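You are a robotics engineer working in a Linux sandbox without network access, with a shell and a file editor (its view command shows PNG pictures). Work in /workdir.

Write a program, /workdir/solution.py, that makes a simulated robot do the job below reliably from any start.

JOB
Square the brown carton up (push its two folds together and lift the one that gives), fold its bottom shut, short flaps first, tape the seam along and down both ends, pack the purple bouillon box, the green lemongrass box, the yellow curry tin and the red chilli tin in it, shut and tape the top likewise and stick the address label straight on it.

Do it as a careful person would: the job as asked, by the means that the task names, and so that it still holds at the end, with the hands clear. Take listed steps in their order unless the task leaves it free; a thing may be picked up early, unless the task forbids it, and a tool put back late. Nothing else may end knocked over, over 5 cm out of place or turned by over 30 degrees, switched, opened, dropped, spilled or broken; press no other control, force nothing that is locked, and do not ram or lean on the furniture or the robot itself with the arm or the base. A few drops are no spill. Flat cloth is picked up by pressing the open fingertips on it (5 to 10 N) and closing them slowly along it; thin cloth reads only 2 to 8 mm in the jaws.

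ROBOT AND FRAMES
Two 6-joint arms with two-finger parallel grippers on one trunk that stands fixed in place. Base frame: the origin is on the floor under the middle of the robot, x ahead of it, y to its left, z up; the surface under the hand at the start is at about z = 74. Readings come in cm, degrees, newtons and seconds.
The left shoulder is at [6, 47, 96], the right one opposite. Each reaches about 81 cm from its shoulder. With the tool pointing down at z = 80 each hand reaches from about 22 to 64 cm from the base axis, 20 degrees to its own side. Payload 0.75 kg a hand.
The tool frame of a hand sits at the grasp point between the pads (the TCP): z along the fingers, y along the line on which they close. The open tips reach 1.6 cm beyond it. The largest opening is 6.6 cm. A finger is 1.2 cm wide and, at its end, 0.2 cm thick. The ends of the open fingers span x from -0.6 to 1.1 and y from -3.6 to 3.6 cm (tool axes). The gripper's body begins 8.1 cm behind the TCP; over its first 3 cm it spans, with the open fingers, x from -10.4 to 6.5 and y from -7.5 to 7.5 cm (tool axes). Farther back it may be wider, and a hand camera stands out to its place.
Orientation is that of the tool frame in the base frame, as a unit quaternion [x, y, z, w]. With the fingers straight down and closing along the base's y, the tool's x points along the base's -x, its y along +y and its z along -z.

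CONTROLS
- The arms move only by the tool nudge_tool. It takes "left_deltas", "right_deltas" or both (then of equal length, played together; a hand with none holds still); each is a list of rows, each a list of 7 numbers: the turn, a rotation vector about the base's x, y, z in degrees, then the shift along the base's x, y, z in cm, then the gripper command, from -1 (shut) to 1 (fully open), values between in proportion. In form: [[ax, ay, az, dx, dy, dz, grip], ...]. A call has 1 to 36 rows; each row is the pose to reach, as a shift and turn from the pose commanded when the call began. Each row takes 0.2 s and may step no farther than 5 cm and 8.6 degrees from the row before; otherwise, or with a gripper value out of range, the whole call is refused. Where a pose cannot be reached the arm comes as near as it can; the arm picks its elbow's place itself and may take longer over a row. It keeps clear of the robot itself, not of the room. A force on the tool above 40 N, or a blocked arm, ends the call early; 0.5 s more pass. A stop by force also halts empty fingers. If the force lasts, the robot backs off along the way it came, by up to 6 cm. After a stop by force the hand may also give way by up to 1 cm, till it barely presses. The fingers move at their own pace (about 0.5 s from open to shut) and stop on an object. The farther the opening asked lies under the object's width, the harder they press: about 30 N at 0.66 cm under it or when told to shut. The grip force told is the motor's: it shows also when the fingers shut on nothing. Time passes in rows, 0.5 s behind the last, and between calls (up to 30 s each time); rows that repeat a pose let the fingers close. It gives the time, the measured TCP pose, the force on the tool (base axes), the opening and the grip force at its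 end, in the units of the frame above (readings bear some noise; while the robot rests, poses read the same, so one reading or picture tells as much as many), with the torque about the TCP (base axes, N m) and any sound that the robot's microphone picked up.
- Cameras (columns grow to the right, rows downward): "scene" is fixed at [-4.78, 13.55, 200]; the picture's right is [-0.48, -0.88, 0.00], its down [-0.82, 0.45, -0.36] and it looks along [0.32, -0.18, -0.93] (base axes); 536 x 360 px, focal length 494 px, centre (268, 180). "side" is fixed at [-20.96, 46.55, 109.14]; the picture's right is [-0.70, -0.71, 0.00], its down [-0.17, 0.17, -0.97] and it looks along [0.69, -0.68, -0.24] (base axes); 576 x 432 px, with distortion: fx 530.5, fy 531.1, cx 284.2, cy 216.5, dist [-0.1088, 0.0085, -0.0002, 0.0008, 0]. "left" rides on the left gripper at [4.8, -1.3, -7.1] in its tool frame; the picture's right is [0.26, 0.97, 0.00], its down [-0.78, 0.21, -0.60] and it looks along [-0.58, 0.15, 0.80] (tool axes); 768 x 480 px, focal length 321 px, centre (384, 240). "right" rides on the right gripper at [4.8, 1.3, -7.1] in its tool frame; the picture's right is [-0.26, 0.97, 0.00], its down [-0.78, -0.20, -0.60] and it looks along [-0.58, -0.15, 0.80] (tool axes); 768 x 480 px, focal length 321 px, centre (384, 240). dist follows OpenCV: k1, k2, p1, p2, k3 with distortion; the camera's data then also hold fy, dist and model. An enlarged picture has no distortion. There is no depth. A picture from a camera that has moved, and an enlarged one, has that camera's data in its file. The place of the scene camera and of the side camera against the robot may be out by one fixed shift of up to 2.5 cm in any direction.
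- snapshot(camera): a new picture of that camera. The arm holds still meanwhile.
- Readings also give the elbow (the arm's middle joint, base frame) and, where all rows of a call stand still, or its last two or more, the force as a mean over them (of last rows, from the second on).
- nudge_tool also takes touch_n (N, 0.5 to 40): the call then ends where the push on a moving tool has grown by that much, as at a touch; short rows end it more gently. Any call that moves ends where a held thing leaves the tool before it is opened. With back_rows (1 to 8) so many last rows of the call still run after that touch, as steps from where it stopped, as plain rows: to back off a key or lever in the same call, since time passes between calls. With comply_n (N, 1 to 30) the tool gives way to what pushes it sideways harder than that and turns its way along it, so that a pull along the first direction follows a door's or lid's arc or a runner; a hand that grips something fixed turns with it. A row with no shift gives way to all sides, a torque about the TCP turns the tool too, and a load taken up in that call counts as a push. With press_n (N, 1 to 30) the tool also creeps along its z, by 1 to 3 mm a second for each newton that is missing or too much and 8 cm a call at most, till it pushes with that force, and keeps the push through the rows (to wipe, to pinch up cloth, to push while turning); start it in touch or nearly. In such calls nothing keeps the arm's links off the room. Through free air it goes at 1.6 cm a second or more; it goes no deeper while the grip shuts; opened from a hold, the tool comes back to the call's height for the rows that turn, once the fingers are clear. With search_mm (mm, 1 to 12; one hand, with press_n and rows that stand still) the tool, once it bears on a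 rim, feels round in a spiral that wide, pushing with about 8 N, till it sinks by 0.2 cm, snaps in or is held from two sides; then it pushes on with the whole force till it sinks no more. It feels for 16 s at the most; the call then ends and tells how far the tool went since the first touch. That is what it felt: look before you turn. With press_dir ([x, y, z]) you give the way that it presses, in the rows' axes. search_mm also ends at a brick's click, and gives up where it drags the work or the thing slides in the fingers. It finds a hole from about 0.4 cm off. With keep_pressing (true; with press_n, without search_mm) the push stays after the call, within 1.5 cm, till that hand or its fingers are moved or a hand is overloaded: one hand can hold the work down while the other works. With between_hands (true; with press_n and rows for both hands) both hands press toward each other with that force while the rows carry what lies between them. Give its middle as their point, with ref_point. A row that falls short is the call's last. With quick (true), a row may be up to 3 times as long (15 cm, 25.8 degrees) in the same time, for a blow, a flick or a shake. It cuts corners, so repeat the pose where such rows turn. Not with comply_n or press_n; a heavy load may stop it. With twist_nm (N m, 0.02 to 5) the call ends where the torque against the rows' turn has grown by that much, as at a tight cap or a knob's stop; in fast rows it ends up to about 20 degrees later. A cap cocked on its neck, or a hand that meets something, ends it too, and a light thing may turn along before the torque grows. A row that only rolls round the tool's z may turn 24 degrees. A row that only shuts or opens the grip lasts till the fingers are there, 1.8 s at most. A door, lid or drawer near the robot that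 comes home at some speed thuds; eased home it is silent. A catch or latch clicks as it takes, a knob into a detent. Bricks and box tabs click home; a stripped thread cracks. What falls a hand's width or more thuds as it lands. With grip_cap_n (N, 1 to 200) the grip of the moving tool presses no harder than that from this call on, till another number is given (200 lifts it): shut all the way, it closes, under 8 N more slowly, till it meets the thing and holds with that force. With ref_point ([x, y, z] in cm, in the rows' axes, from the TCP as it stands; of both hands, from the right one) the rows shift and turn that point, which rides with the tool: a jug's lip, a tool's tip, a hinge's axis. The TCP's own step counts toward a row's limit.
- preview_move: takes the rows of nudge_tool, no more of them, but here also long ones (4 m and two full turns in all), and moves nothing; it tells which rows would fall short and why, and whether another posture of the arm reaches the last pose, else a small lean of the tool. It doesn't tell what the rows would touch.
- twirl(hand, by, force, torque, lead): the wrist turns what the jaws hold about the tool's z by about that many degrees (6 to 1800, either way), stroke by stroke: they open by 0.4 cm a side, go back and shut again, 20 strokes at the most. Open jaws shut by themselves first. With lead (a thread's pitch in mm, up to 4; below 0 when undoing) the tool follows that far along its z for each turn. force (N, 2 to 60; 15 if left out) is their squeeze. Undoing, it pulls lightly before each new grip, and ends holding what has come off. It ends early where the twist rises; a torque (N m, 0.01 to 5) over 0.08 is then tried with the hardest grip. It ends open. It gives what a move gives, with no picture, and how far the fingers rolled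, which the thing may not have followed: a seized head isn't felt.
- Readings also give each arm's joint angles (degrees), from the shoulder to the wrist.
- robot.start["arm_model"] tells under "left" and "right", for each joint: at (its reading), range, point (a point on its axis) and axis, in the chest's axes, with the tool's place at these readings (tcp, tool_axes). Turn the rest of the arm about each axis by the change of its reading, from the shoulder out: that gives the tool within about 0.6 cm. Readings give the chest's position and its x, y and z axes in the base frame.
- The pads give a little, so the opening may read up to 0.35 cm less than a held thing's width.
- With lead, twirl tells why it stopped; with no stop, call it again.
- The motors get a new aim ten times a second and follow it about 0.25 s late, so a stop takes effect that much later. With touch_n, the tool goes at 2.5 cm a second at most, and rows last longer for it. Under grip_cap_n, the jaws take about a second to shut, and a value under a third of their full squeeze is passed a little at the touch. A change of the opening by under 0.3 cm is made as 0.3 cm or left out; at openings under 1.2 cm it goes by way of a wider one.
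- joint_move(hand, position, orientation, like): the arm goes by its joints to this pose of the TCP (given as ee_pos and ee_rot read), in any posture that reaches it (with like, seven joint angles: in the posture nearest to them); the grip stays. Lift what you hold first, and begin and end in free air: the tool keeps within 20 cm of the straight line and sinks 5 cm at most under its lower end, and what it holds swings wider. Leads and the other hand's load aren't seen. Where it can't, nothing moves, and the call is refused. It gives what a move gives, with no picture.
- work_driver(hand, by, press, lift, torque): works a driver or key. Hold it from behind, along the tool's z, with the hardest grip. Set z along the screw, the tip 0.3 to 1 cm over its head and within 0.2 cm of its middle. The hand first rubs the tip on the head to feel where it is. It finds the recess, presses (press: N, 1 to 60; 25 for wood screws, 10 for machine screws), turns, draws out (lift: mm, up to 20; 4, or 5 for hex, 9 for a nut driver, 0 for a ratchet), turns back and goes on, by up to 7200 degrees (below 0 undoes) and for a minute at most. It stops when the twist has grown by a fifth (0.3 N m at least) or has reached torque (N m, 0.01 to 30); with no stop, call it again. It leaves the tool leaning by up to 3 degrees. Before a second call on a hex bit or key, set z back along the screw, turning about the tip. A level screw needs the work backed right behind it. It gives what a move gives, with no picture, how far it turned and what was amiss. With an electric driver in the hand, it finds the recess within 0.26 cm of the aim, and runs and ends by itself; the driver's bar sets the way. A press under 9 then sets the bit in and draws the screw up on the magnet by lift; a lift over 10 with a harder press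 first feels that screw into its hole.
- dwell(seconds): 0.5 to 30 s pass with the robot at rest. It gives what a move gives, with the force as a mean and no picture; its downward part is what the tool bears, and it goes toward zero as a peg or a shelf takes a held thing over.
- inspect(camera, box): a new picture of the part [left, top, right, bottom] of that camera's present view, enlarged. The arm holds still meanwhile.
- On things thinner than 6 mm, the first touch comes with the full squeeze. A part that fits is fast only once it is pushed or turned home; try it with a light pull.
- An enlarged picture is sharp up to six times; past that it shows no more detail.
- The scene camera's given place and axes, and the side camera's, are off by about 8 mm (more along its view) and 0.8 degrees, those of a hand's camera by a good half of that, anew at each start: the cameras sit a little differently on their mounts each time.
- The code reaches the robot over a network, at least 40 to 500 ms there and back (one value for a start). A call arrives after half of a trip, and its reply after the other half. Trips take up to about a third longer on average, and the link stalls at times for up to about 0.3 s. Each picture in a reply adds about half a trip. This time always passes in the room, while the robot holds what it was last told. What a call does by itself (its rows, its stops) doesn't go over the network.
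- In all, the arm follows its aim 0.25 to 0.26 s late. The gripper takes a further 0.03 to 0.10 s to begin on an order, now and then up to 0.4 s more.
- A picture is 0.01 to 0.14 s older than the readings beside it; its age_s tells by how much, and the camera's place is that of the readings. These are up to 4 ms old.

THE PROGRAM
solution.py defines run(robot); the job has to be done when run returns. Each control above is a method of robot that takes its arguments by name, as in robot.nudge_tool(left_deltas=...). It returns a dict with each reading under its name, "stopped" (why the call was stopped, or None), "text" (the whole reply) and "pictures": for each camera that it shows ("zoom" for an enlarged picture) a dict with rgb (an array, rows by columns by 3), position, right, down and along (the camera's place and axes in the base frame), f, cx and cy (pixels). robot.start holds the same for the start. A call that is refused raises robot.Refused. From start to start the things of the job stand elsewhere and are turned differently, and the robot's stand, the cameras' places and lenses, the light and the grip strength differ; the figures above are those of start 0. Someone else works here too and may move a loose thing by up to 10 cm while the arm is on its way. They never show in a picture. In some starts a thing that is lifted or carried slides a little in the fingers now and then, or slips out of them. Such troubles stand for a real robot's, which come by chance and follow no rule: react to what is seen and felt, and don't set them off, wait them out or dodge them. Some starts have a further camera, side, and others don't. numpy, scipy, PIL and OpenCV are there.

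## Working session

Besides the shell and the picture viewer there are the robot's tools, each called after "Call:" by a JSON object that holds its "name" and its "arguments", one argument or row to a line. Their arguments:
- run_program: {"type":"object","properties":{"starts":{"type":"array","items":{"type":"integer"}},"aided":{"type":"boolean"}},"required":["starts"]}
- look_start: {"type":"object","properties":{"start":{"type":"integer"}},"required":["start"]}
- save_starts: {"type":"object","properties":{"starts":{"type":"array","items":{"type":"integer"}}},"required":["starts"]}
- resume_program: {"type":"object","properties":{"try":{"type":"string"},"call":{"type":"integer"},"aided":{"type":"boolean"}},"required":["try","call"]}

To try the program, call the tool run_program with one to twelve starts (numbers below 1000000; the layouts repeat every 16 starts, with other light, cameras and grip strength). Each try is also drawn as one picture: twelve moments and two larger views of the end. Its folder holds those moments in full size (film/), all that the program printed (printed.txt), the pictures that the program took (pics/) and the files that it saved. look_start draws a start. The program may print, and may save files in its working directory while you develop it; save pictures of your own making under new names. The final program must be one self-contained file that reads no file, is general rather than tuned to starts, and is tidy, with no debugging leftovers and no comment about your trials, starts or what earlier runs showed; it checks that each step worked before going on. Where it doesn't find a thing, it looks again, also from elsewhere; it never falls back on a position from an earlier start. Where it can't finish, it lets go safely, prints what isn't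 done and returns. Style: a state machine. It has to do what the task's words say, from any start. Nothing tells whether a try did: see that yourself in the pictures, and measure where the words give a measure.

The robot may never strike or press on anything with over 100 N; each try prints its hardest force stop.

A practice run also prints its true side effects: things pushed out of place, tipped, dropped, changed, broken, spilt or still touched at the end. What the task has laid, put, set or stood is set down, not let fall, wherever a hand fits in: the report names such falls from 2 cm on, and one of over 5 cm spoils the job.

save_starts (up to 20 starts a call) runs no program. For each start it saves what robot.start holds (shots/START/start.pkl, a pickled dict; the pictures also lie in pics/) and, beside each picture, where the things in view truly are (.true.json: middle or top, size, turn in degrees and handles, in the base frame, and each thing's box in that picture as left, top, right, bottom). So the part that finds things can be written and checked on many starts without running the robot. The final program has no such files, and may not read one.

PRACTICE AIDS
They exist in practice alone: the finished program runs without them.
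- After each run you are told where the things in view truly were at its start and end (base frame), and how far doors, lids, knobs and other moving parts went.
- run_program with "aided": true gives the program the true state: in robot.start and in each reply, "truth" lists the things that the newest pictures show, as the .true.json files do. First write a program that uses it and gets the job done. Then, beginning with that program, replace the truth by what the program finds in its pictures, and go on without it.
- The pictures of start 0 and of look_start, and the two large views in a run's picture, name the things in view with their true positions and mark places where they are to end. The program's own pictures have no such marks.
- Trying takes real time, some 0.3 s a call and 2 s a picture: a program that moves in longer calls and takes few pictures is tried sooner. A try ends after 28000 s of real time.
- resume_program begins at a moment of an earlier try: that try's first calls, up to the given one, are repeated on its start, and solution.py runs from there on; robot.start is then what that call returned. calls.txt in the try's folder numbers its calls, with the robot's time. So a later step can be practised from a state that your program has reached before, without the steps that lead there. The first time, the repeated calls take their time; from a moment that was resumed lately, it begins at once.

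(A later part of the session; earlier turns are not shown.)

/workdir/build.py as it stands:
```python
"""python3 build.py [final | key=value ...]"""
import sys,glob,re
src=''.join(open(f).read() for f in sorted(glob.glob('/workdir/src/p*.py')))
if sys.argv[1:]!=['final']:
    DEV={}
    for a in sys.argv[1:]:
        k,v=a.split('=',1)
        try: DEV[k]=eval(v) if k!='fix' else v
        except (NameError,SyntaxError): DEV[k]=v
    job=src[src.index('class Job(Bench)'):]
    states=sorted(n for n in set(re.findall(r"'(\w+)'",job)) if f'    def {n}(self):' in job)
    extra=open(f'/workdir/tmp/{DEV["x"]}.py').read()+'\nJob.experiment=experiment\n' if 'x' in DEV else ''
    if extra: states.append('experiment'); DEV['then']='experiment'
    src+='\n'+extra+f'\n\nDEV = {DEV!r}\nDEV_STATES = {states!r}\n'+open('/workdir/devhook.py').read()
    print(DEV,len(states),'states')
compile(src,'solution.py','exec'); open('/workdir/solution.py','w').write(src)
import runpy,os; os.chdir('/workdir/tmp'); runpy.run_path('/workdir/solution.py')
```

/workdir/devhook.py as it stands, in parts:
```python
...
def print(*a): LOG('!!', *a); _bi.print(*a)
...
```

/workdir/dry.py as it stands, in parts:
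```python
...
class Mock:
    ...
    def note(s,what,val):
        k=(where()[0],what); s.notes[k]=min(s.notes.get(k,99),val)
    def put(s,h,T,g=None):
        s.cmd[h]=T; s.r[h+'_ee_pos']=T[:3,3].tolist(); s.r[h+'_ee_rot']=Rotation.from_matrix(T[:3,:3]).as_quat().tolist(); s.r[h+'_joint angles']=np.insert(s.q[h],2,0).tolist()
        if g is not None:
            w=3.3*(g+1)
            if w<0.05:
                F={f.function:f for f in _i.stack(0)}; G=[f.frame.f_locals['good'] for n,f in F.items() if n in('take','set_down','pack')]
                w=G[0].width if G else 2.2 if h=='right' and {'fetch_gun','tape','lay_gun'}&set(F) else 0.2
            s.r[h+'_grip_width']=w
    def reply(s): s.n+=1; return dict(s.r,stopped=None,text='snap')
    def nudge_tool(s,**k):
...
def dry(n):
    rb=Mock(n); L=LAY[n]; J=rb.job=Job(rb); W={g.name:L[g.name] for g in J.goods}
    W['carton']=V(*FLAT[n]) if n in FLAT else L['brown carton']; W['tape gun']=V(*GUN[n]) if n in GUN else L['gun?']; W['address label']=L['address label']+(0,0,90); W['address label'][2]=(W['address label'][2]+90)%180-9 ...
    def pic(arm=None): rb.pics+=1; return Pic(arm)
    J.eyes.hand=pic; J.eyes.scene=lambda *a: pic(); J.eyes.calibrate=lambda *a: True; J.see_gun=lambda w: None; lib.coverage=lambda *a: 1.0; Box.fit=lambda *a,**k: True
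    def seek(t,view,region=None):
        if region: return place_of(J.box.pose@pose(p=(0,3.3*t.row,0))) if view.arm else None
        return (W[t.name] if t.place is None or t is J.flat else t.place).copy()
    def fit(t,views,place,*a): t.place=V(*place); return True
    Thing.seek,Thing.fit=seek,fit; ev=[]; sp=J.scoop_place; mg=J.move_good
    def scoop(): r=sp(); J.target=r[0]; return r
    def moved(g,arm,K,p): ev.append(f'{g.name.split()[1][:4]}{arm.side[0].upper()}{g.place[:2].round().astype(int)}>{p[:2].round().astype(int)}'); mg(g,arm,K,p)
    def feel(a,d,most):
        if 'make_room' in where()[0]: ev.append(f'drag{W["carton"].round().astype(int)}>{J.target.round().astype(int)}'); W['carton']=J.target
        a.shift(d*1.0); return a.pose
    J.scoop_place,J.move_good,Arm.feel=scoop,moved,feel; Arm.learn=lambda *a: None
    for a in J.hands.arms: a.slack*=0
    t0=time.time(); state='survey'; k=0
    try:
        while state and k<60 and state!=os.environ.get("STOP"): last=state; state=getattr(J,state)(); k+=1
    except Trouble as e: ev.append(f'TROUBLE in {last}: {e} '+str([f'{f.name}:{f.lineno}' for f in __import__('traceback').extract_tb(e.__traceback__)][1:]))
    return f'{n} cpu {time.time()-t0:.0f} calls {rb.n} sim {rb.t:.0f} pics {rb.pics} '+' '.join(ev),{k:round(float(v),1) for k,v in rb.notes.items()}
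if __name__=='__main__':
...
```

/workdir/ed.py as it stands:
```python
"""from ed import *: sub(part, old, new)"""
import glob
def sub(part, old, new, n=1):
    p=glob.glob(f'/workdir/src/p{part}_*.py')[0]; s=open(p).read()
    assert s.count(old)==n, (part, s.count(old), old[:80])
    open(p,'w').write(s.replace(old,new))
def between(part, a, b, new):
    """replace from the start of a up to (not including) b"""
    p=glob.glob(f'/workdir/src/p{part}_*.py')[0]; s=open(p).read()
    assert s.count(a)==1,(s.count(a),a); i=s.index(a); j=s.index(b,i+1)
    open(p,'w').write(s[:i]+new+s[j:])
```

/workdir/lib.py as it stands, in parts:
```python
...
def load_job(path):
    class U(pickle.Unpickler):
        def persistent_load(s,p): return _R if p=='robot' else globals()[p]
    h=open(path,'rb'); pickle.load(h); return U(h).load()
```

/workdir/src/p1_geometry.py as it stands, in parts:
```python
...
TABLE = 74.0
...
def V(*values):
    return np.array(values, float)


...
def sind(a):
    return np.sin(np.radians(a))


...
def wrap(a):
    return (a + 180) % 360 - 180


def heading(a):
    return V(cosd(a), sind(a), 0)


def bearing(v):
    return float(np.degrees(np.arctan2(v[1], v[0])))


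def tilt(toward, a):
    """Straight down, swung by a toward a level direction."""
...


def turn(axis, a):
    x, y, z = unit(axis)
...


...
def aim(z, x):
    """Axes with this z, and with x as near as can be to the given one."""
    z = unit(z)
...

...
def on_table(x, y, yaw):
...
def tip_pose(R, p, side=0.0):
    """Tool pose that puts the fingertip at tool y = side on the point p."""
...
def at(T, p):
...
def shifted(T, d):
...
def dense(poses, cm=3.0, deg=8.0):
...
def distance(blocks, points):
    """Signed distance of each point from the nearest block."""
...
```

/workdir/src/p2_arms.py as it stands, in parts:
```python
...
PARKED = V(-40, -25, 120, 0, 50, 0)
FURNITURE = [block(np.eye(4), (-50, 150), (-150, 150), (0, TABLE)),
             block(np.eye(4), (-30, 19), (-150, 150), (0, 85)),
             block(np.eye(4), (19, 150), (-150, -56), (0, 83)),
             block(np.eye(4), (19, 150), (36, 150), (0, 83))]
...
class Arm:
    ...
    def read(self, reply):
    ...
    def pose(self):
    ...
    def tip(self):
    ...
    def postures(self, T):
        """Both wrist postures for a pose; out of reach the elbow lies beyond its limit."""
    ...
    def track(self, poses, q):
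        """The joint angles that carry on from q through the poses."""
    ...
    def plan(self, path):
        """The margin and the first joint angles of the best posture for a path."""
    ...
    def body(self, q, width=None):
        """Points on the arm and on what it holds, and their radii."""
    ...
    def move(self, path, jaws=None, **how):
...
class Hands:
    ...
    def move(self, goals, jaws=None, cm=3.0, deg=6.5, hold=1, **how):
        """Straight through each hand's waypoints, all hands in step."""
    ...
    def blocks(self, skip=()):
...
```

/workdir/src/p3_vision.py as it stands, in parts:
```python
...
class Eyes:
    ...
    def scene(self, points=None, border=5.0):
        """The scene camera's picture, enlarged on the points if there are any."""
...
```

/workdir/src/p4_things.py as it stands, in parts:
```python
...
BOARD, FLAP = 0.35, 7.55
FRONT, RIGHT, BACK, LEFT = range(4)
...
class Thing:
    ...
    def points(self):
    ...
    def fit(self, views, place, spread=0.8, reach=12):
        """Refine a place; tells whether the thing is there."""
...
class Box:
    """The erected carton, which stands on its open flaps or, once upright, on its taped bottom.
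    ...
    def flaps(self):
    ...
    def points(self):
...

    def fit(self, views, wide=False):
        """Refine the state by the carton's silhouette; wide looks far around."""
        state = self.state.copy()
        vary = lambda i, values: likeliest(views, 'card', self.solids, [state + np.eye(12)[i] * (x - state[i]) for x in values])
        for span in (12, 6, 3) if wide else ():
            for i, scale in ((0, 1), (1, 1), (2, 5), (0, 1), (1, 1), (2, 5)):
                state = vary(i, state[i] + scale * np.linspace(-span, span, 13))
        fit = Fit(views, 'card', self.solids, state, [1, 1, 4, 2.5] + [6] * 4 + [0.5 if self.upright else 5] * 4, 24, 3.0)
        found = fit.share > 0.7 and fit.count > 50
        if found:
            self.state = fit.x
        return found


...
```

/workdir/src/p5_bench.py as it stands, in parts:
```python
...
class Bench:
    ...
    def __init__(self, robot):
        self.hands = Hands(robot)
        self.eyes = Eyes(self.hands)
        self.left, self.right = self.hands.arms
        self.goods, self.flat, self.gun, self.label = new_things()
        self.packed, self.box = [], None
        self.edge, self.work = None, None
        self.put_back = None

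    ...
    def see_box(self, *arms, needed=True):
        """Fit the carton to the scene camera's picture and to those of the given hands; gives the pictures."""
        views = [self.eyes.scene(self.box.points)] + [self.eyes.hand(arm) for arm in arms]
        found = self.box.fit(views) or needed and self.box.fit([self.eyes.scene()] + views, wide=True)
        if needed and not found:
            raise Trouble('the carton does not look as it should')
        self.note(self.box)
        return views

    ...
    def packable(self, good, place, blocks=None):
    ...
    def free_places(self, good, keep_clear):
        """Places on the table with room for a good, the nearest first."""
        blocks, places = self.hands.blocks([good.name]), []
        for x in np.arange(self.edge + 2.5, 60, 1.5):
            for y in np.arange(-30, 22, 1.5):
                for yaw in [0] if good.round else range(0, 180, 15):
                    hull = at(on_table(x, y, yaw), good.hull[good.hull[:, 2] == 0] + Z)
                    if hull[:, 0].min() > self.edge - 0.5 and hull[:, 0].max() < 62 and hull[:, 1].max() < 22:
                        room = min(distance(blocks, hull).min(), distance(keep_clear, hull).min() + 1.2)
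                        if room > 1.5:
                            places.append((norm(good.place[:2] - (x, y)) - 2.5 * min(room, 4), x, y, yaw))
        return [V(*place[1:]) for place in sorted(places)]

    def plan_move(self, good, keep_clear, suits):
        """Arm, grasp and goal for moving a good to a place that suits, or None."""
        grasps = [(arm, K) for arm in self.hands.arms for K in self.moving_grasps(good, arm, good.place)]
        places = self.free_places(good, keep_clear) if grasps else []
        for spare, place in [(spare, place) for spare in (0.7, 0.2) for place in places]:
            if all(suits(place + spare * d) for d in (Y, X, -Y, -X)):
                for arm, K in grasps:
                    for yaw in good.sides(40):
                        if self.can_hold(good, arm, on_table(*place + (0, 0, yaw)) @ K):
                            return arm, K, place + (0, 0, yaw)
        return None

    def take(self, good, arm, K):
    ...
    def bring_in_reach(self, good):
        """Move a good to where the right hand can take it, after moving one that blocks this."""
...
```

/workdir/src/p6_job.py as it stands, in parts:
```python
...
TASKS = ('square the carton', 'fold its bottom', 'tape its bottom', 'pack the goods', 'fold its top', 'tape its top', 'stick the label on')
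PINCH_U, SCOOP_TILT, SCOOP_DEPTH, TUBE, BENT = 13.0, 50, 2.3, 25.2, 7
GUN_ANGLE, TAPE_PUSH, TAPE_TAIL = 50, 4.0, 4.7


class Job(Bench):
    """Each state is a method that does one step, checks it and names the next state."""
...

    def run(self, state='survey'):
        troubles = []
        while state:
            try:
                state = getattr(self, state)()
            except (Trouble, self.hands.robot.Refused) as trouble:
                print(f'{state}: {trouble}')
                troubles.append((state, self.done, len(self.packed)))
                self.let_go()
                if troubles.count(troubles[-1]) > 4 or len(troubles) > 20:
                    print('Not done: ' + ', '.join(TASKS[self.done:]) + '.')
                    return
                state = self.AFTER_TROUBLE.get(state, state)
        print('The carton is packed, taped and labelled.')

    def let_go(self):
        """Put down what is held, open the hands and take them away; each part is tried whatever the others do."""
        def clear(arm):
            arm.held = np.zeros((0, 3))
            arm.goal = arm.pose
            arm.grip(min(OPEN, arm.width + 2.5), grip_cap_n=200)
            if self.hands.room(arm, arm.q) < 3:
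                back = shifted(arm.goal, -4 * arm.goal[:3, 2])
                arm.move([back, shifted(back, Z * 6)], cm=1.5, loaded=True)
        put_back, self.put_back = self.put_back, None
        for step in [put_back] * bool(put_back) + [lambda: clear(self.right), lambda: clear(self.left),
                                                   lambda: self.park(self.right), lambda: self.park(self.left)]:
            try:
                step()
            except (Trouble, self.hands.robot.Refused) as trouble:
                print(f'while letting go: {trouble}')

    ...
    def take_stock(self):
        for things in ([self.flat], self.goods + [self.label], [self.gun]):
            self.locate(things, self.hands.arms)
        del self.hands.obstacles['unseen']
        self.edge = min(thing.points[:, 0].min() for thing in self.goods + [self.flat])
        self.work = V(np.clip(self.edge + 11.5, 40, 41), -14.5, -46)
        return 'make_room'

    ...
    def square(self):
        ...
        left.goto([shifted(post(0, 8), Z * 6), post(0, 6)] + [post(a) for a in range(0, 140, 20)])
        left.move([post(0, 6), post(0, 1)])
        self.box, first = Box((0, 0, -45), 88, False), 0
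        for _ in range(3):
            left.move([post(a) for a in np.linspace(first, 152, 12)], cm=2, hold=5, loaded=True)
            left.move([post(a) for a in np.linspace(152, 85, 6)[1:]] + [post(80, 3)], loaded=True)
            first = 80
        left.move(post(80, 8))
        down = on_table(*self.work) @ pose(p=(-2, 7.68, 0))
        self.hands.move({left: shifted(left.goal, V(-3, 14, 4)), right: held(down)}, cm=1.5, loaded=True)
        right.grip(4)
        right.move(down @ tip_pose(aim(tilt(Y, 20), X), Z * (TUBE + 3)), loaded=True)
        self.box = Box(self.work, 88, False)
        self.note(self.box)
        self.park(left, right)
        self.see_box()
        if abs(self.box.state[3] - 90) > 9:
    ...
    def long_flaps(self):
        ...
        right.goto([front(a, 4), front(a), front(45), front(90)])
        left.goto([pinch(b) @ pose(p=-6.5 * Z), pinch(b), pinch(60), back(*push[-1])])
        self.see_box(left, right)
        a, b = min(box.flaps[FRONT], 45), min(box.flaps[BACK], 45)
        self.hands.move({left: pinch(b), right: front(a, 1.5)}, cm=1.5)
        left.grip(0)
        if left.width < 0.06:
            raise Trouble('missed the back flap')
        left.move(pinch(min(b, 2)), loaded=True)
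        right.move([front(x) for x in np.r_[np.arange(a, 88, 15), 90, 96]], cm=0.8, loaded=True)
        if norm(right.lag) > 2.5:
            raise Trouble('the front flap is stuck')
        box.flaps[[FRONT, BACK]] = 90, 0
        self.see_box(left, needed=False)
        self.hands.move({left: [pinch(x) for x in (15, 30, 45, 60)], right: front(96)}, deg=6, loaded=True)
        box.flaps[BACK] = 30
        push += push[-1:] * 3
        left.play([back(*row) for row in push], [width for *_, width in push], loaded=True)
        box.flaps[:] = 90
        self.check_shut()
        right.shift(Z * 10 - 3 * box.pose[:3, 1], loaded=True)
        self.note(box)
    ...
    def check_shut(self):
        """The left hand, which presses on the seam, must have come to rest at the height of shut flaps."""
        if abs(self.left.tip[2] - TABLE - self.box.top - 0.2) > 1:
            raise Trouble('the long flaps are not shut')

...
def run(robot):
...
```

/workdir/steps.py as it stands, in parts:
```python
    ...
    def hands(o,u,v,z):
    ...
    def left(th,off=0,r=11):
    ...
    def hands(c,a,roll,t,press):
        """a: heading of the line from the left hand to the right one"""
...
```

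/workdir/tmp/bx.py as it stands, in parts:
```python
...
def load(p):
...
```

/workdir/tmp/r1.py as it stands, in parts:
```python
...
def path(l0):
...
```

```bash
cd /workdir && python3 - <<'EOF'
from ed import *
sub(4,'''    def fit(self, views, wide=False):
        """Refine the state by the carton's silhouette; wide looks far around."""''','''    def fit(self, views, least, wide=False):
        """Refine the state by the carton's silhouette, of which at least that share must be found; wide looks far around."""''')
sub(4,"found = fit.share > 0.7 and fit.count > 50","found = fit.share > least and fit.count > 50")
sub(5,'''        found = self.box.fit(views) or needed and self.box.fit([self.eyes.scene()] + views, wide=True)
        if needed and not found:
''','''        found = self.box.fit(views, 0.68 if needed else 0.58)
        if needed and not (found or self.box.fit([self.eyes.scene()] + views, 0.55, wide=True)):
''')
sub(6,'''        left.move(pinch(min(b, 2)), loaded=True)
''','''        b = min(b, 2)
        left.move(pinch(b), loaded=True)
''')
sub(6,"box.flaps[[FRONT, BACK]] = 90, 0\n","box.flaps[[FRONT, BACK]] = 90, b\n")
sub(6,'''        """The left hand, which presses on the seam, must have come to rest at the height of shut flaps."""
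        if abs(self.left.tip[2] - TABLE - self.box.top - 0.2) > 1:
''','''        """The left hand, which presses on both flaps, must have come to rest astride the seam at the height of shut flaps."""
        if abs(self.left.tip[2] - TABLE - self.box.top - 0.2) > 1 or abs(self.left.lag @ self.box.pose[:3, 1]) > 1.8:
''')
EOF
grep -h "hold_shut:1759" runs/093_start*/log.txt | cut -c1-150 | head; cat layout.py | head -30; python3 - <<'EOF'
import pickle,numpy as np
np.set_printoptions(precision=0,suppress=True)
L=pickle.load(open('/workdir/tmp/lay.pkl','rb'))
for n in range(16): print(n,{k.split()[0]:v for k,v in L[n].items()})
EOF
```

```text
271 434s hold_shut:1759 nudge L14 tip[36.6 -12.9 92.4] lag[-0.3 0.7 -3.3] a3 F[2 -7 15] w6.59
343 571s hold_shut:1759 nudge L14 tip[37.4 -13.2 92.4] lag[-0.4 0.7 -3.3] a3 F[2 -7 14] w6.59
361 592s hold_shut:1759 nudge L14 tip[37.5 -13.1 92.4] lag[-0.4 0.6 -3.3] a3 F[2 -7 13] w6.59
379 613s hold_shut:1759 nudge L14 tip[37.5 -13.1 92.4] lag[-0.4 0.6 -3.3] a3 F[4 -8 13] w6.59
397 634s hold_shut:1759 nudge L14 tip[37.5 -13.1 92.4] lag[-0.4 0.6 -3.3] a3 F[2 -4 12] w6.59
415 654s hold_shut:1759 nudge L14 tip[37.4 -13.1 92.4] lag[-0.3 0.6 -3.3] a3 F[3 -9 13] w6.59
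651 1279s hold_shut:1759 nudge L14 tip[38.1 -11.6 84.8] lag[-0.4 1.1 -3 ] a3 F[2 -6 16] w6.55
723 1448s hold_shut:1759 nudge L14 tip[38.3 -11.6 84.8] lag[-0.5 1.1 -3 ] a3 F[1 -7 18] w6.55
795 1617s hold_shut:1759 nudge L14 tip[38.4 -11.7 84.8] lag[-0.5 1.1 -3 ] a3 F[2 -4 16] w6.55
867 1787s hold_shut:1759 nudge L14 tip[38.7 -11.8 84.8] lag[-0.5 1.1 -3 ] a3 F[2 -6 16] w6.55
import json,glob,numpy as np,cv2
def things(s):
    out={}
    for f in glob.glob(f'shots/{s}/pics/*.true.json'):
        for t in json.load(open(f))['things']: out[t['name']]=t
    return out
if __name__=='__main__':
    W=400;k=3.0
    tiles=[]
    for s in range(16):
        T=things(s); im=np.full((210,W,3),255,np.uint8)
        P=lambda p:(int((45-p[1])*k),int((80-p[0])*k))
        def rect(c,sz,yaw,col):
            u=np.array([np.cos(np.radians(yaw)),np.sin(np.radians(yaw))]);v=np.array([-u[1],u[0]])
            cv2.polylines(im,[np.array([P(np.array(c[:2])+a*u*sz[0]/2+b*v*sz[1]/2) for a,b in((1,1),(1,-1),(-1,-1),(-1,1))])],True,col,1,cv2.LINE_AA)
        for x in (20,40,60): cv2.line(im,P((x,50)),P((x,-90)),(225,225,225))
        for y in (20,0,-20,-40,-60): cv2.line(im,P((0,y)),P((90,y)),(225,225,225))
        for n,t in T.items():
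            if n=='brown carton':
                u=np.array([np.cos(np.radians(t['yaw'])),np.sin(np.radians(t['yaw']))]); rect(np.array(t['centre'][:2])+7.5*u,(37,25),t['yaw'],(30,90,150))
            elif 'size' in t and 'centre' in t:
                col={'pur':(150,0,150),'gre':(0,150,0),'yel':(0,190,220),'red':(0,0,220)}.get(n[:3],(60,60,60))
                if 'tin' in n: cv2.circle(im,P(t['centre']),int(t['size'][0]/2*k),col,1,cv2.LINE_AA)
                else: rect(t['centre'],t['size'],t['yaw'],col)
        cv2.putText(im,str(s),(3,15),0,0.5,(0,0,0)); im[-1]=0; im[:,-1]=0
        tiles.append(im)
        print(s,[n for n in T if 'carton' not in n and 'tin' not in n and 'box' not in n], T.get('red tape gun',{}).get('centre'),T.get('red tape gun',{}).get('yaw'))
    cv2.imwrite('tmp/m.png',np.vstack([np.hstack(tiles[i:i+4]) for i in range(0,16,4)]))
0 {'brown': array([ 40., -17., -94.]), 'purple': array([26.,  4., 63.]), 'green': array([  31.,   15., -166.]), 'yellow': array([  45.,    2., -104.]), 'red': array([  36.,    2., -130.]), 'address': array([ 54.,   8., -88.]), 'label': array([ 57.,   8., -88.]), 'gun?': array([ 50., -51., -12.])}
1 {'brown': array([ 33., -18., -98.]), 'purple': array([30.,  3., 13.]), 'green': array([34., 12., -3.]), 'yellow': array([ 43.,   3., -91.]), 'red': array([ 45.,  14., 139.]), 'address': array([ 58.,  10., -85.]), 'blue': array([ 26.,  28., -90.]), 'gun?': array([ 46., -54., -24.])}
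2 {'brown': array([ 42., -13., -96.]), 'purple': array([27., 12., -2.]), 'green': array([ 30.,  23., 155.]), 'yellow': array([ 44.,  11., -79.]), 'red': array([  46.,   20., -160.]), 'address': array([ 55.,   8., -84.]), 'gun?': array([ 45., -46., -12.])}
3 {'brown': array([ 37.,  -7., -88.]), 'purple': array([ 46.,  22., 165.]), 'green': array([  32.,   22., -159.]), 'yellow': array([35., 11., 41.]), 'red': array([ 56.,  -2., 156.]), 'address': array([ 58.,  19., -80.]), 'black': array([ 33.,  42., -90.]), 'label': array([ 60.,  19., -80.]), 'blue': array([ 26.,  38., -90.]), 'white': array([ 33.,  49., -90.]), 'gun?': array([ 40., -43.,  -4.])}
4 {'brown': array([ 38.,  -7., -80.]), 'purple': array([ 37.,  16., -93.]), 'green': array([35., 27., -9.]), 'yellow': array([ 47.,  12., 154.]), 'red': array([47., 22., 43.]), 'address': array([ 58.,  17., -80.]), 'black': array([ 38.,  42., -90.]), 'blue': array([ 31.,  38., -90.]), 'gun?': array([ 43., -45.,   4.])}
5 {'brown': array([ 37., -12., -80.]), 'purple': array([39., 12.,  7.]), 'green': array([ 26.,  12., 120.]), 'yellow': array([ 43.,   4., -90.]), 'red': array([  57.,  -12., -135.]), 'address': array([  57.,   12., -114.]), 'gun?': array([ 43., -45.,  -4.])}
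6 {'brown': array([  38.,   -5., -102.]), 'purple': array([32., 18., 37.]), 'green': array([  45.,   26., -152.]), 'yellow': array([45., 14., 52.]), 'red': array([ 55.,   8., 130.]), 'address': array([ 61.,  20., -89.]), 'gun?': array([ 44., -43.,  -4.])}
7 {'brown': array([  49.,  -18., -107.]), 'purple': array([ 27.,  -8., 107.]), 'green': array([ 26.,  12., -57.]), 'yellow': array([  42.,    2., -106.]), 'red': array([44., 13., 22.]), 'address': array([ 56.,   8., -66.]), 'label': array([ 58.,   9., -66.]), 'blue': array([ 26.,  28., -90.]), 'black': array([ 33.,  32., -90.]), 'gun?': array([ 39., -50.,  -4.])}
8 {'brown': array([ 43.,  -2., -76.]), 'purple': array([ 36.,  14., 177.]), 'green': array([ 40.,  24., 159.]), 'yellow': array([  52.,   16., -108.]), 'red': array([ 52.,  27., 156.]), 'address': array([  63.,   22., -105.]), 'gun?': array([ 50., -35.,   4.])}
9 {'purple': array([  27.,   -9., -124.]), 'green': array([ 29.,   9., 153.]), 'yellow': array([  45.,    7., -115.]), 'red': array([37., 18., 82.]), 'address': array([  57.,    9., -103.]), 'gun?': array([ 45., -48., -12.])}
10 {'purple': array([ 28.,   6., -37.]), 'green': array([30., 16.,  3.]), 'yellow': array([51.,  2., 10.]), 'red': array([40.,  4., 39.]), 'address': array([ 57.,  14., -88.]), 'gun?': array([ 39., -47.,  -4.])}
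11 {'brown': array([ 37., -10., -75.]), 'purple': array([36.,  9., -2.]), 'green': array([ 33.,  20., -74.]), 'yellow': array([ 52.,  10., -25.]), 'red': array([52., 22., 17.]), 'address': array([  63.,   15., -101.]), 'blue': array([ 31.,  34., -90.]), 'black': array([ 38.,  36., -90.]), 'small': array([ 31.,  40., -90.]), 'white': array([ 38.,  44., -90.]), 'gun?': array([ 46., -41.,  -8.])}
12 {'brown': array([  45.,  -17., -100.]), 'purple': array([ 28.,   4., -11.]), 'green': array([ 28.,  15., -58.]), 'yellow': array([  43.,    3., -108.]), 'red': array([ 42.,  13., 168.]), 'address': array([ 53.,  12., -93.]), 'gun?': array([ 41., -56.,  44.])}
13 {'brown': array([ 43., -24., -82.]), 'purple': array([ 34.,  -1., 157.]), 'green': array([ 33.,  11., -48.]), 'yellow': array([  44.,   -6., -116.]), 'red': array([ 53.,  10., -53.]), 'address': array([ 61.,   7., -93.]), 'blue': array([ 31.,  24., -90.]), 'black': array([ 38.,  26., -90.]), 'gun?': array([ 41., -61., -44.])}
14 {'purple': array([  33.,   18., -164.]), 'green': array([39.,  5., -9.]), 'yellow': array([50.,  4., 94.]), 'red': array([  55.,   20., -161.]), 'address': array([ 59.,   7., -92.]), 'gun?': array([ 53., -51.,  -4.])}
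15 {'brown': array([  46.,   -9., -102.]), 'purple': array([31.,  7.,  2.]), 'green': array([ 35.,  18., 170.]), 'yellow': array([ 48.,  11., 104.]), 'red': array([ 48.,  21., 159.]), 'address': array([ 58.,  17., -80.]), 'blue': array([ 26.,  34., -90.]), 'gun?': array([ 41., -50.,  -8.])}
```

```bash
cd /workdir && nproc && python3 - <<'EOF'
from ed import *
sub(6,'''        self.edge = min(thing.points[:, 0].min() for thing in self.goods + [self.flat])
''','''        self.edge = min(thing.points[:, 0].min() for thing in self.goods + [self.flat])
        self.border = min(22, max(good.points[:, 1].max() for good in self.goods) + 2.5)
''')
sub(5,"hull[:, 1].max() < 22:","hull[:, 1].max() < self.border:")
sub(5,"self.edge, self.work = None, None","self.edge, self.border, self.work = None, None, None")
s=open('dry.py').read()
s=s.replace("def reply(s): s.n+=1; return dict(s.r,stopped=None,text='snap')","def reply(s): s.n+=1; return dict(s.r,stopped=None,text='snap rip')")
s=s.replace("{'fetch_gun','tape','lay_gun'}","{'fetch_gun','hang_gun','tape','lay_gun'}")
s=s.replace("    return f'{n} cpu","    dry.job=J\n    return f'{n} cpu")
open('dry.py','w').write(s)
EOF
time python3 dry.py 2>&1 | cut -c1-260
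```

```text
2
multiprocessing.pool.RemoteTraceback: 
"""
Traceback (most recent call last):
  File "/workdir/dry.py", line 70, in dry
    while state and k<60 and state!=os.environ.get("STOP"): last=state; state=getattr(J,state)(); k+=1
                                                                              ~~~~~~~~~~~~~~~~^^
  File "/workdir/src/p6_job.py", line 357, in short_flaps
    box.flaps[[LEFT, RIGHT]] = [box.short_flap_angle(k, views) for k in (LEFT, RIGHT)]
                                ~~~~~~~~~~~~~~~~~~~~^^^^^^^^^^
  File "/workdir/src/p4_things.py", line 165, in short_flap_angle
    return max(range(-10, 108, 3), key=lambda a: sum(np.sqrt(contrast(view, a)) for view in views))
  File "/workdir/src/p4_things.py", line 165, in <lambda>
    return max(range(-10, 108, 3), key=lambda a: sum(np.sqrt(contrast(view, a)) for view in views))
                                                 ~~~^^^^^^^^^^^^^^^^^^^^^^^^^^^^^^^^^^^^^^^^^^^^^^
  File "/workdir/src/p4_things.py", line 165, in <genexpr>
    return max(range(-10, 108, 3), key=lambda a: sum(np.sqrt(contrast(view, a)) for view in views))
                                                             ~~~~~~~~^^^^^^^^^
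  File "/workdir/src/p4_things.py", line 159, in contrast
    uv = view.pixel(edge)
         ^^^^^^^^^^
AttributeError: 'Pic' object has no attribute 'pixel'
"""

The above exception was the direct cause of the following exception:

Traceback (most recent call last):
  File "/workdir/dry.py", line 77, in <module>
    for n,(line,notes) in zip(ns,Pool(min(8,os.cpu_count())).map(dry,ns,1) if len(ns)>1 else map(dry,ns)):
                                 ~~~~~~~~~~~~~~~~~~~~~~~~~~~~~~~^^^^^^^^^^
AttributeError: 'Pic' object has no attribute 'pixel'
real	1m10.521s
user	1m54.857s
sys	0m0.442s
```

```bash
cd /workdir && python3 - <<'EOF'
s=open('dry.py').read()
s=s.replace("Box.fit=lambda *a,**k: True","Box.fit=lambda *a,**k: True; Box.short_flap_angle=lambda *a: 90; Job.check_shut=lambda s: None; lib.LOG=lambda *a: None")
open('dry.py','w').write(s)
EOF
time python3 dry.py 13 1 2>&1 | cut -c1-260 | tail -40
```

```text
13 cpu 89 calls 465 sim 1147 pics 216 bouiL[34 -1]>[47  4] currL[44 -6]>[30  2] drag[ 43 -24 -82]>[ 44 -18 -82] lemoL[33 11]>[48 16] bouiL[47  4]>[38  8] lemoL[48 16]>[38  8] chilL[53 10]>[41 12]
1 cpu 94 calls 911 sim 1867 pics 370 currL[43  3]>[45  4] drag[ 33 -18 -98]>[ 48 -11 -98] lemoL[34 12]>[33 10] currL[45  4]>[39  8] currL[39  8]>[39  8] currL[39  8]>[39  8] currL[39  8]>[39  8] currL[39  8]>[39  8] currL[39  8]>[39  8] currL[39  8]>[39  8] cu
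   stand_up:211 right near keepout 2 [(0.2, 1), (0.3, 13)]
   square:243 right margin q2 2 [(-9.7, 1), (-9.7, 13)]
   square:260 right margin q2 2 [(-9.7, 1), (-9.7, 13)]
   square:261 right margin q2 2 [(-9.7, 1), (-9.7, 13)]
   long_flaps:398 hands apart 2 [(1.4, 1), (1.4, 13)]
   long_flaps:401 hands apart 2 [(1.4, 1), (1.4, 13)]
   fetch_gun:439 right near keepout 2 [(-6.1, 13), (-1.2, 1)]
   fetch_gun:440 right near keepout 1 [(-4.6, 13)]
   fetch_gun:446 right near keepout 1 [(-3.5, 13)]
   lay_gun:540 right near keepout 1 [(-4.4, 13)]
   lay_gun:542 right near keepout 2 [(-6.0, 13), (-1.0, 1)]
   lay_gun:543 right near keepout 2 [(-4.7, 13), (-0.1, 1)]
   pack:682 shell purple 1 [(0.4, 13)]
   pack:682 shell green  2 [(0.4, 1), (0.4, 13)]
   pack:682 shell yellow 1 [(-0.2, 13)]
   pack:682 shell red ch 1 [(-0.2, 13)]
   stick_label:737 hands apart 1 [(0.9, 13)]
   stick_label:738 hands apart 1 [(1.0, 13)]
   stand_up:218 hands apart 1 [(1.7, 1)]
real	1m35.182s
user	2m6.440s
sys	0m0.327s
```

```bash
cd /workdir && grep -h "short" runs/093_start*/log.txt | grep -v "short_flaps\|short flaps" | cut -c1-250 | head; grep -h "square:" runs/093_start34/log.txt | cut -c1-200 | head -8; sed -n 236,246p src/p6_job.py
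```

```text
129 167s square:1436 nudge R11 tip[42.8 -11 101.6] lag[0.5 0.4 0.8] a0 F[-2 -3 -1] w0.24
130 168s square:1443 nudge L1 tip[33.4 69.7 105 ] lag[0.2 0.2 0.2] a0 F[1 2 -1] w0.00
131 171s square:1444 joint L0 tip[47.6 25.2 114.6] q[16 -11 129 -41 -42 39]
132 172s square:1444 joint L0 tip[34.7 9.2 102.5] q[28 13 121 -72 -72 44]
133 174s square:1445 nudge L5 tip[29.5 4.3 97.2] lag[0.3 -0.2 0 ] a1 F[3 -3 -3] w0.00
134 180s square:1448 nudge L28 tip[36.6 -16.6 96.6] lag[2.8 1.2 0.6] a3 F[-8 12 2] w0.00
135 183s square:1449 nudge L8 tip[25.6 -8.1 96.9] lag[0.1 -0.1 0.3] a0 F[2 -7 -5] w0.00
136 187s square:1448 nudge L18 tip[36.5 -16.6 96.8] lag[2.9 1.3 0.4] a3 F[-8 11 2] w0.00

    def square(self):
        """With the carton in the air, push its left fold round until the creases stay square; then set it down."""
        left, right = self.hands.arms
        tip_level = TABLE + TUBE - self.depth
        back = pose(turn(Z, -45), (43, -11, TABLE + 7))
        held = lambda T: T @ tip_pose(aim(tilt(-Y, BENT), X), V(0, (FLAP - self.depth) * sind(BENT), tip_level - TABLE))
        right.move([shifted(blend(right.goal, held(back), 0.15), Z * 5), held(back)], carrying=True)
        self.hands.obstacles['carton'] = [block(back, (-25, 14), (-1.5, 1.5), (0, TUBE))]

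        def post(angle, off=0.0):
```

```bash
cd /workdir && python3 - <<'EOF'
from lib import *
for s in (32,34,35,36,38,39):
    job=load_job(glob.glob(f'runs/093_start{s}/job_*_square.pkl')[0]); arm=job.right
    for p,z in (((43,-11),7),((42.5,-12.5),7),((42,-13),6)):
        back=pose(turn(Z,-45),(*p,TABLE+z)); d=job.depth
        T=back@tip_pose(aim(tilt(-Y,BENT),X),V(0,(FLAP-d)*sind(BENT),TUBE-d))
        print(s,round(d,1),arm.postures(T)[0].round()[2],end=' | ')
    print(arm.offset.round(1))
EOF
grep -h "square:14" runs/093_start3[2569]/log.txt | grep " R[0-9]" | grep nudge | cut -c1-220
```

```text
32 3.7 14.0 | 32 3.7 25.0 | 32 3.7 37.0 | [ 0.  -0.3  0.4 -0.6 -0.8 -2.1]
34 3.8 14.0 | 34 3.8 25.0 | 34 3.8 37.0 | [-0.6  0.2 -0.2 -0.1  0.8 -2.7]
35 3.5 14.0 | 35 3.5 22.0 | 35 3.5 36.0 | [ 0.3  0.2 -0.  -1.1  0.2  0.6]
36 3.6 14.0 | 36 3.6 24.0 | 36 3.6 36.0 | [ 0.  -0.  -0.1 -0.2  1.3 -2.9]
38 3.5 14.0 | 38 3.5 23.0 | 38 3.5 36.0 | [ 0.5 -0.5  0.4 -0.7 -1.2 -0.7]
39 3.8 14.0 | 39 3.8 26.0 | 39 3.8 37.0 | [-1.2 -0.  -0.2  3.2 -0.8  1.6]
193 211s square:1436 nudge R10 tip[42.8 -11.1 101.6] lag[0.5 0.4 0.8] a0 F[-4 -3 -2] w0.24
205 243s square:1453 nudge L11 tip[19.7 9.9 101.6] lag[0.1 0.1 -0.4] a1 F[0 -6 -5] w0.00 R11 tip[44.9 -9 95.4] lag[-0.4 1.6 0 ] a1 F[4 -1 10] w0.26
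206 245s square:1454 nudge R2 tip[44.9 -9 95.4] lag[-0.4 1.6 0 ] a1 F[0 -0 -0] w4.05
207 246s square:1455 nudge R6 tip[44 -7.9 101.7] lag[0.1 0.2 0.5] a1 F[9 8 2] w4.05
147 238s square:1436 nudge R10 tip[42.7 -11.1 101.7] lag[0.6 0.5 1 ] a0 F[-3 -3 -1] w0.24
159 274s square:1453 nudge L11 tip[19.7 10 101.8] lag[0.1 -0.1 -0.5] a1 F[1 -5 -5] w0.00 R11 tip[44.7 -9 96 ] lag[-0.1 1.6 -0.3] a1 F[-1 -7 10] w0.26
160 276s square:1454 nudge R2 tip[44.7 -9 96.2] lag[-0.2 1.6 -0.5] a1 F[-4 -4 -1] w4.05
161 279s square:1455 nudge R6 tip[43.9 -7.8 101.7] lag[0.2 0 0.5] a1 F[9 8 2] w4.05
123 211s square:1436 nudge R9 tip[42.7 -11.2 101.5] lag[0.6 0.5 1.1] a1 F[-6 -6 -4] w0.23
135 249s square:1453 nudge L11 tip[19.8 10 101.6] lag[-0 -0 -0.4] a1 F[0 -6 -5] w0.00 R11 tip[44.3 -8.3 95.6] lag[0.2 0.9 -0 ] a1 F[3 1 15] w0.23
136 251s square:1454 nudge R2 tip[43.8 -8 94.4] lag[0.6 0.6 1.2] a1 F[-5 -6 0] w4.05
137 253s square:1455 nudge R6 tip[44.1 -7.8 101.1] lag[-0 0 1.1] a1 F[9 10 3] w4.05
231 280s square:1436 nudge R13 tip[42.6 -11 101.5] lag[0.7 0.3 0.9] a1 F[2 2 2] w0.25
243 313s square:1453 nudge L11 tip[19.9 10 101.9] lag[-0.1 -0 -0.7] a1 F[2 -6 -5] w0.00 R11 tip[44.7 -8.9 95.9] lag[-0.2 1.5 -0.5] a1 F[-2 -6 12] w0.25
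244 314s square:1454 nudge R2 tip[43.7 -7.9 94.5] lag[0.8 0.5 0.9] a1 F[-7 -6 -1] w3.96
245 316s square:1455 nudge R6 tip[44 -7.8 101.3] lag[0.1 0.1 0.9] a1 F[9 9 3] w3.96
```

```bash
cd /workdir && python3 - <<'EOF'
from lib import *
job=load_job(glob.glob(f'runs/093_start35/job_*_square.pkl')[0]); arm=job.right; left=job.left
for p in ((43,-11),(42.5,-12.5),(41.5,-13),(41,-12),(40,-12),(41,-14),(39.5,-13),(42,-14)):
    back=pose(turn(Z,-45),(*p,TABLE+7)); d=job.depth
    T=back@tip_pose(aim(tilt(-Y,BENT),X),V(0,(FLAP-d)*sind(BENT),TUBE-d))
    def post(angle, off=0.0):
        along, out = -heading(angle), heading(angle + 90)
        pointing = -60 + 0.45 * (wrap(bearing(-out) - 45) + 60)
        return tip_pose(aim(heading(pointing), -Z), at(back, -9 * X + 11 * along + (0.4 + off) * out + Z * (TUBE - 9)))
    P=[shifted(post(0, 8), Z * 6), post(0, 6)] + [post(a) for a in np.linspace(0,152,12)]+[post(80,8)]
    m,q=left.plan(P); Q=np.array(left.track(dense(P),q))
    print(p,arm.postures(T)[0].round()[2],'L',round(m),Q[:,2].min().round(),min(distance(FURNITURE[1:],left.body(x,0)[0]).min() for x in Q).round(1), at(back,V(-24,0,0)).round(1))
EOF
```

```text
(43, -11) 14.0 L 18 62.0 5.7 [26.  6. 81.]
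(42.5, -12.5) 22.0 L 14 55.0 5.7 [25.5  4.5 81. ]
(41.5, -13) 34.0 L 14 54.0 5.7 [24.5  4.  81. ]
(41, -12) 31.0 L 16 59.0 5.7 [24.  5. 81.]
(40, -12) 37.0 L 17 60.0 5.7 [23.  5. 81.]
(41, -14) 42.0 L 11 49.0 5.7 [24.  3. 81.]
(39.5, -13) 44.0 L 15 56.0 5.7 [22.5  4.  81. ]
(42, -14) 37.0 L 11 48.0 5.7 [25.  3. 81.]
```

```bash
cd /workdir && python3 - <<'EOF'
from ed import *
sub(6,"back = pose(turn(Z, -45), (43, -11, TABLE + 7))","back = pose(turn(Z, -45), (40.3, -13, TABLE + 7))")
sub(5,"for d in (Y, X, -Y, -X)):","for d in (Y, X, -Y, -X, 0)):")
between(6,"    def run(self, state='survey'):","    def let_go(self):",'''    def run(self, state='survey'):
        effort = {}
        while state:
            stage = state, self.done, len(self.packed)
            effort[stage] = effort.get(stage, 0) + 1
            if effort[stage] > PATIENCE:
                self.let_go()
                print('Not done: ' + ', '.join(TASKS[self.done:]) + '.')
                return
            try:
                state = getattr(self, state)()
            except (Trouble, self.hands.robot.Refused) as trouble:
                print(f'{state}: {trouble}')
                effort[stage] += 3
                self.let_go()
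                state = self.AFTER_TROUBLE.get(state, state)
        print('The carton is packed, taped and labelled.')

''')
sub(6,"GUN_ANGLE, TAPE_PUSH, TAPE_TAIL = 50, 4.0, 4.7\n","GUN_ANGLE, TAPE_PUSH, TAPE_TAIL = 50, 4.0, 4.7\nPATIENCE = 22\n")
EOF
STOP=short_flaps python3 dry.py 13 | cut -c1-200; python3 build.py troubles=7
```

```text
13 cpu 18 calls 120 sim 270 pics 62 bouiL[34 -1]>[47  4] currL[44 -6]>[30  2] drag[ 43 -24 -82]>[ 44 -18 -82]
   stand_up:215 right near keepout 1 [(0.3, 13)]
   square:264 right margin q2 1 [(-9.7, 13)]
   square:265 right margin q2 1 [(-9.7, 13)]
{'troubles': 7} 19 states
```

```bash
cd /workdir && python3 - <<'EOF'
from ed import *
sub(6,"down = on_table(*self.work) @ pose(p=(-2, 7.68, 0))","down = on_table(*self.work) @ pose(p=(-2, 6.8, 0))")
EOF
python3 build.py troubles=7
cat > tmp/mc.py <<'EOF'
import sys,os; sys.path.insert(0,'/workdir'); os.environ['STOP']='pack'
import dry; from dry import *
for n in map(int,sys.argv[1:]):
    dry(n); J=dry.job; rng=np.random.default_rng(n); home=[g.place.copy() for g in J.goods]; res=[]
    for a in J.hands.arms: a.reading=PARKED.copy()
    def mg(g,arm,K,p): g.place=p; J.note(g)
    J.move_good=mg
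    for trial in range(8):
        J.packed=[]
        for g,h in zip(J.goods,home): g.place=h.copy(); J.note(g)
        k=trial%4
        for g in J.goods[:k]: J.packed.append(g); del J.hands.obstacles[g.name]
        good=J.goods[k]
        for _ in range(200):
            p=home[k]+np.r_[heading(rng.uniform(0,360))[:2]*rng.uniform(7,10),0]; hull=at(on_table(*p),good.hull)
            if hull[:,0].min()>20.5 and hull[:,1].max()<J.border+6 and distance(J.hands.blocks([good.name]),hull).min()>1: break
        else: continue
        good.place=p; J.note(good); moves=0
        try:
            while not J.packable(good,good.place) and moves<5: J.bring_in_reach(good); moves+=1
            res.append(str(moves))
        except Trouble as e: res.append(f'FAIL {good.name[:6]} {p.round()}')
    print(n,res,flush=True)
EOF
(nice -n 19 python3 tmp/mc.py 0 1 2 3 4 5 6 7 8 9 10 11 12 13 14 15 > tmp/mc.txt 2>&1 &)
```

```text
{'troubles': 7} 19 states
```

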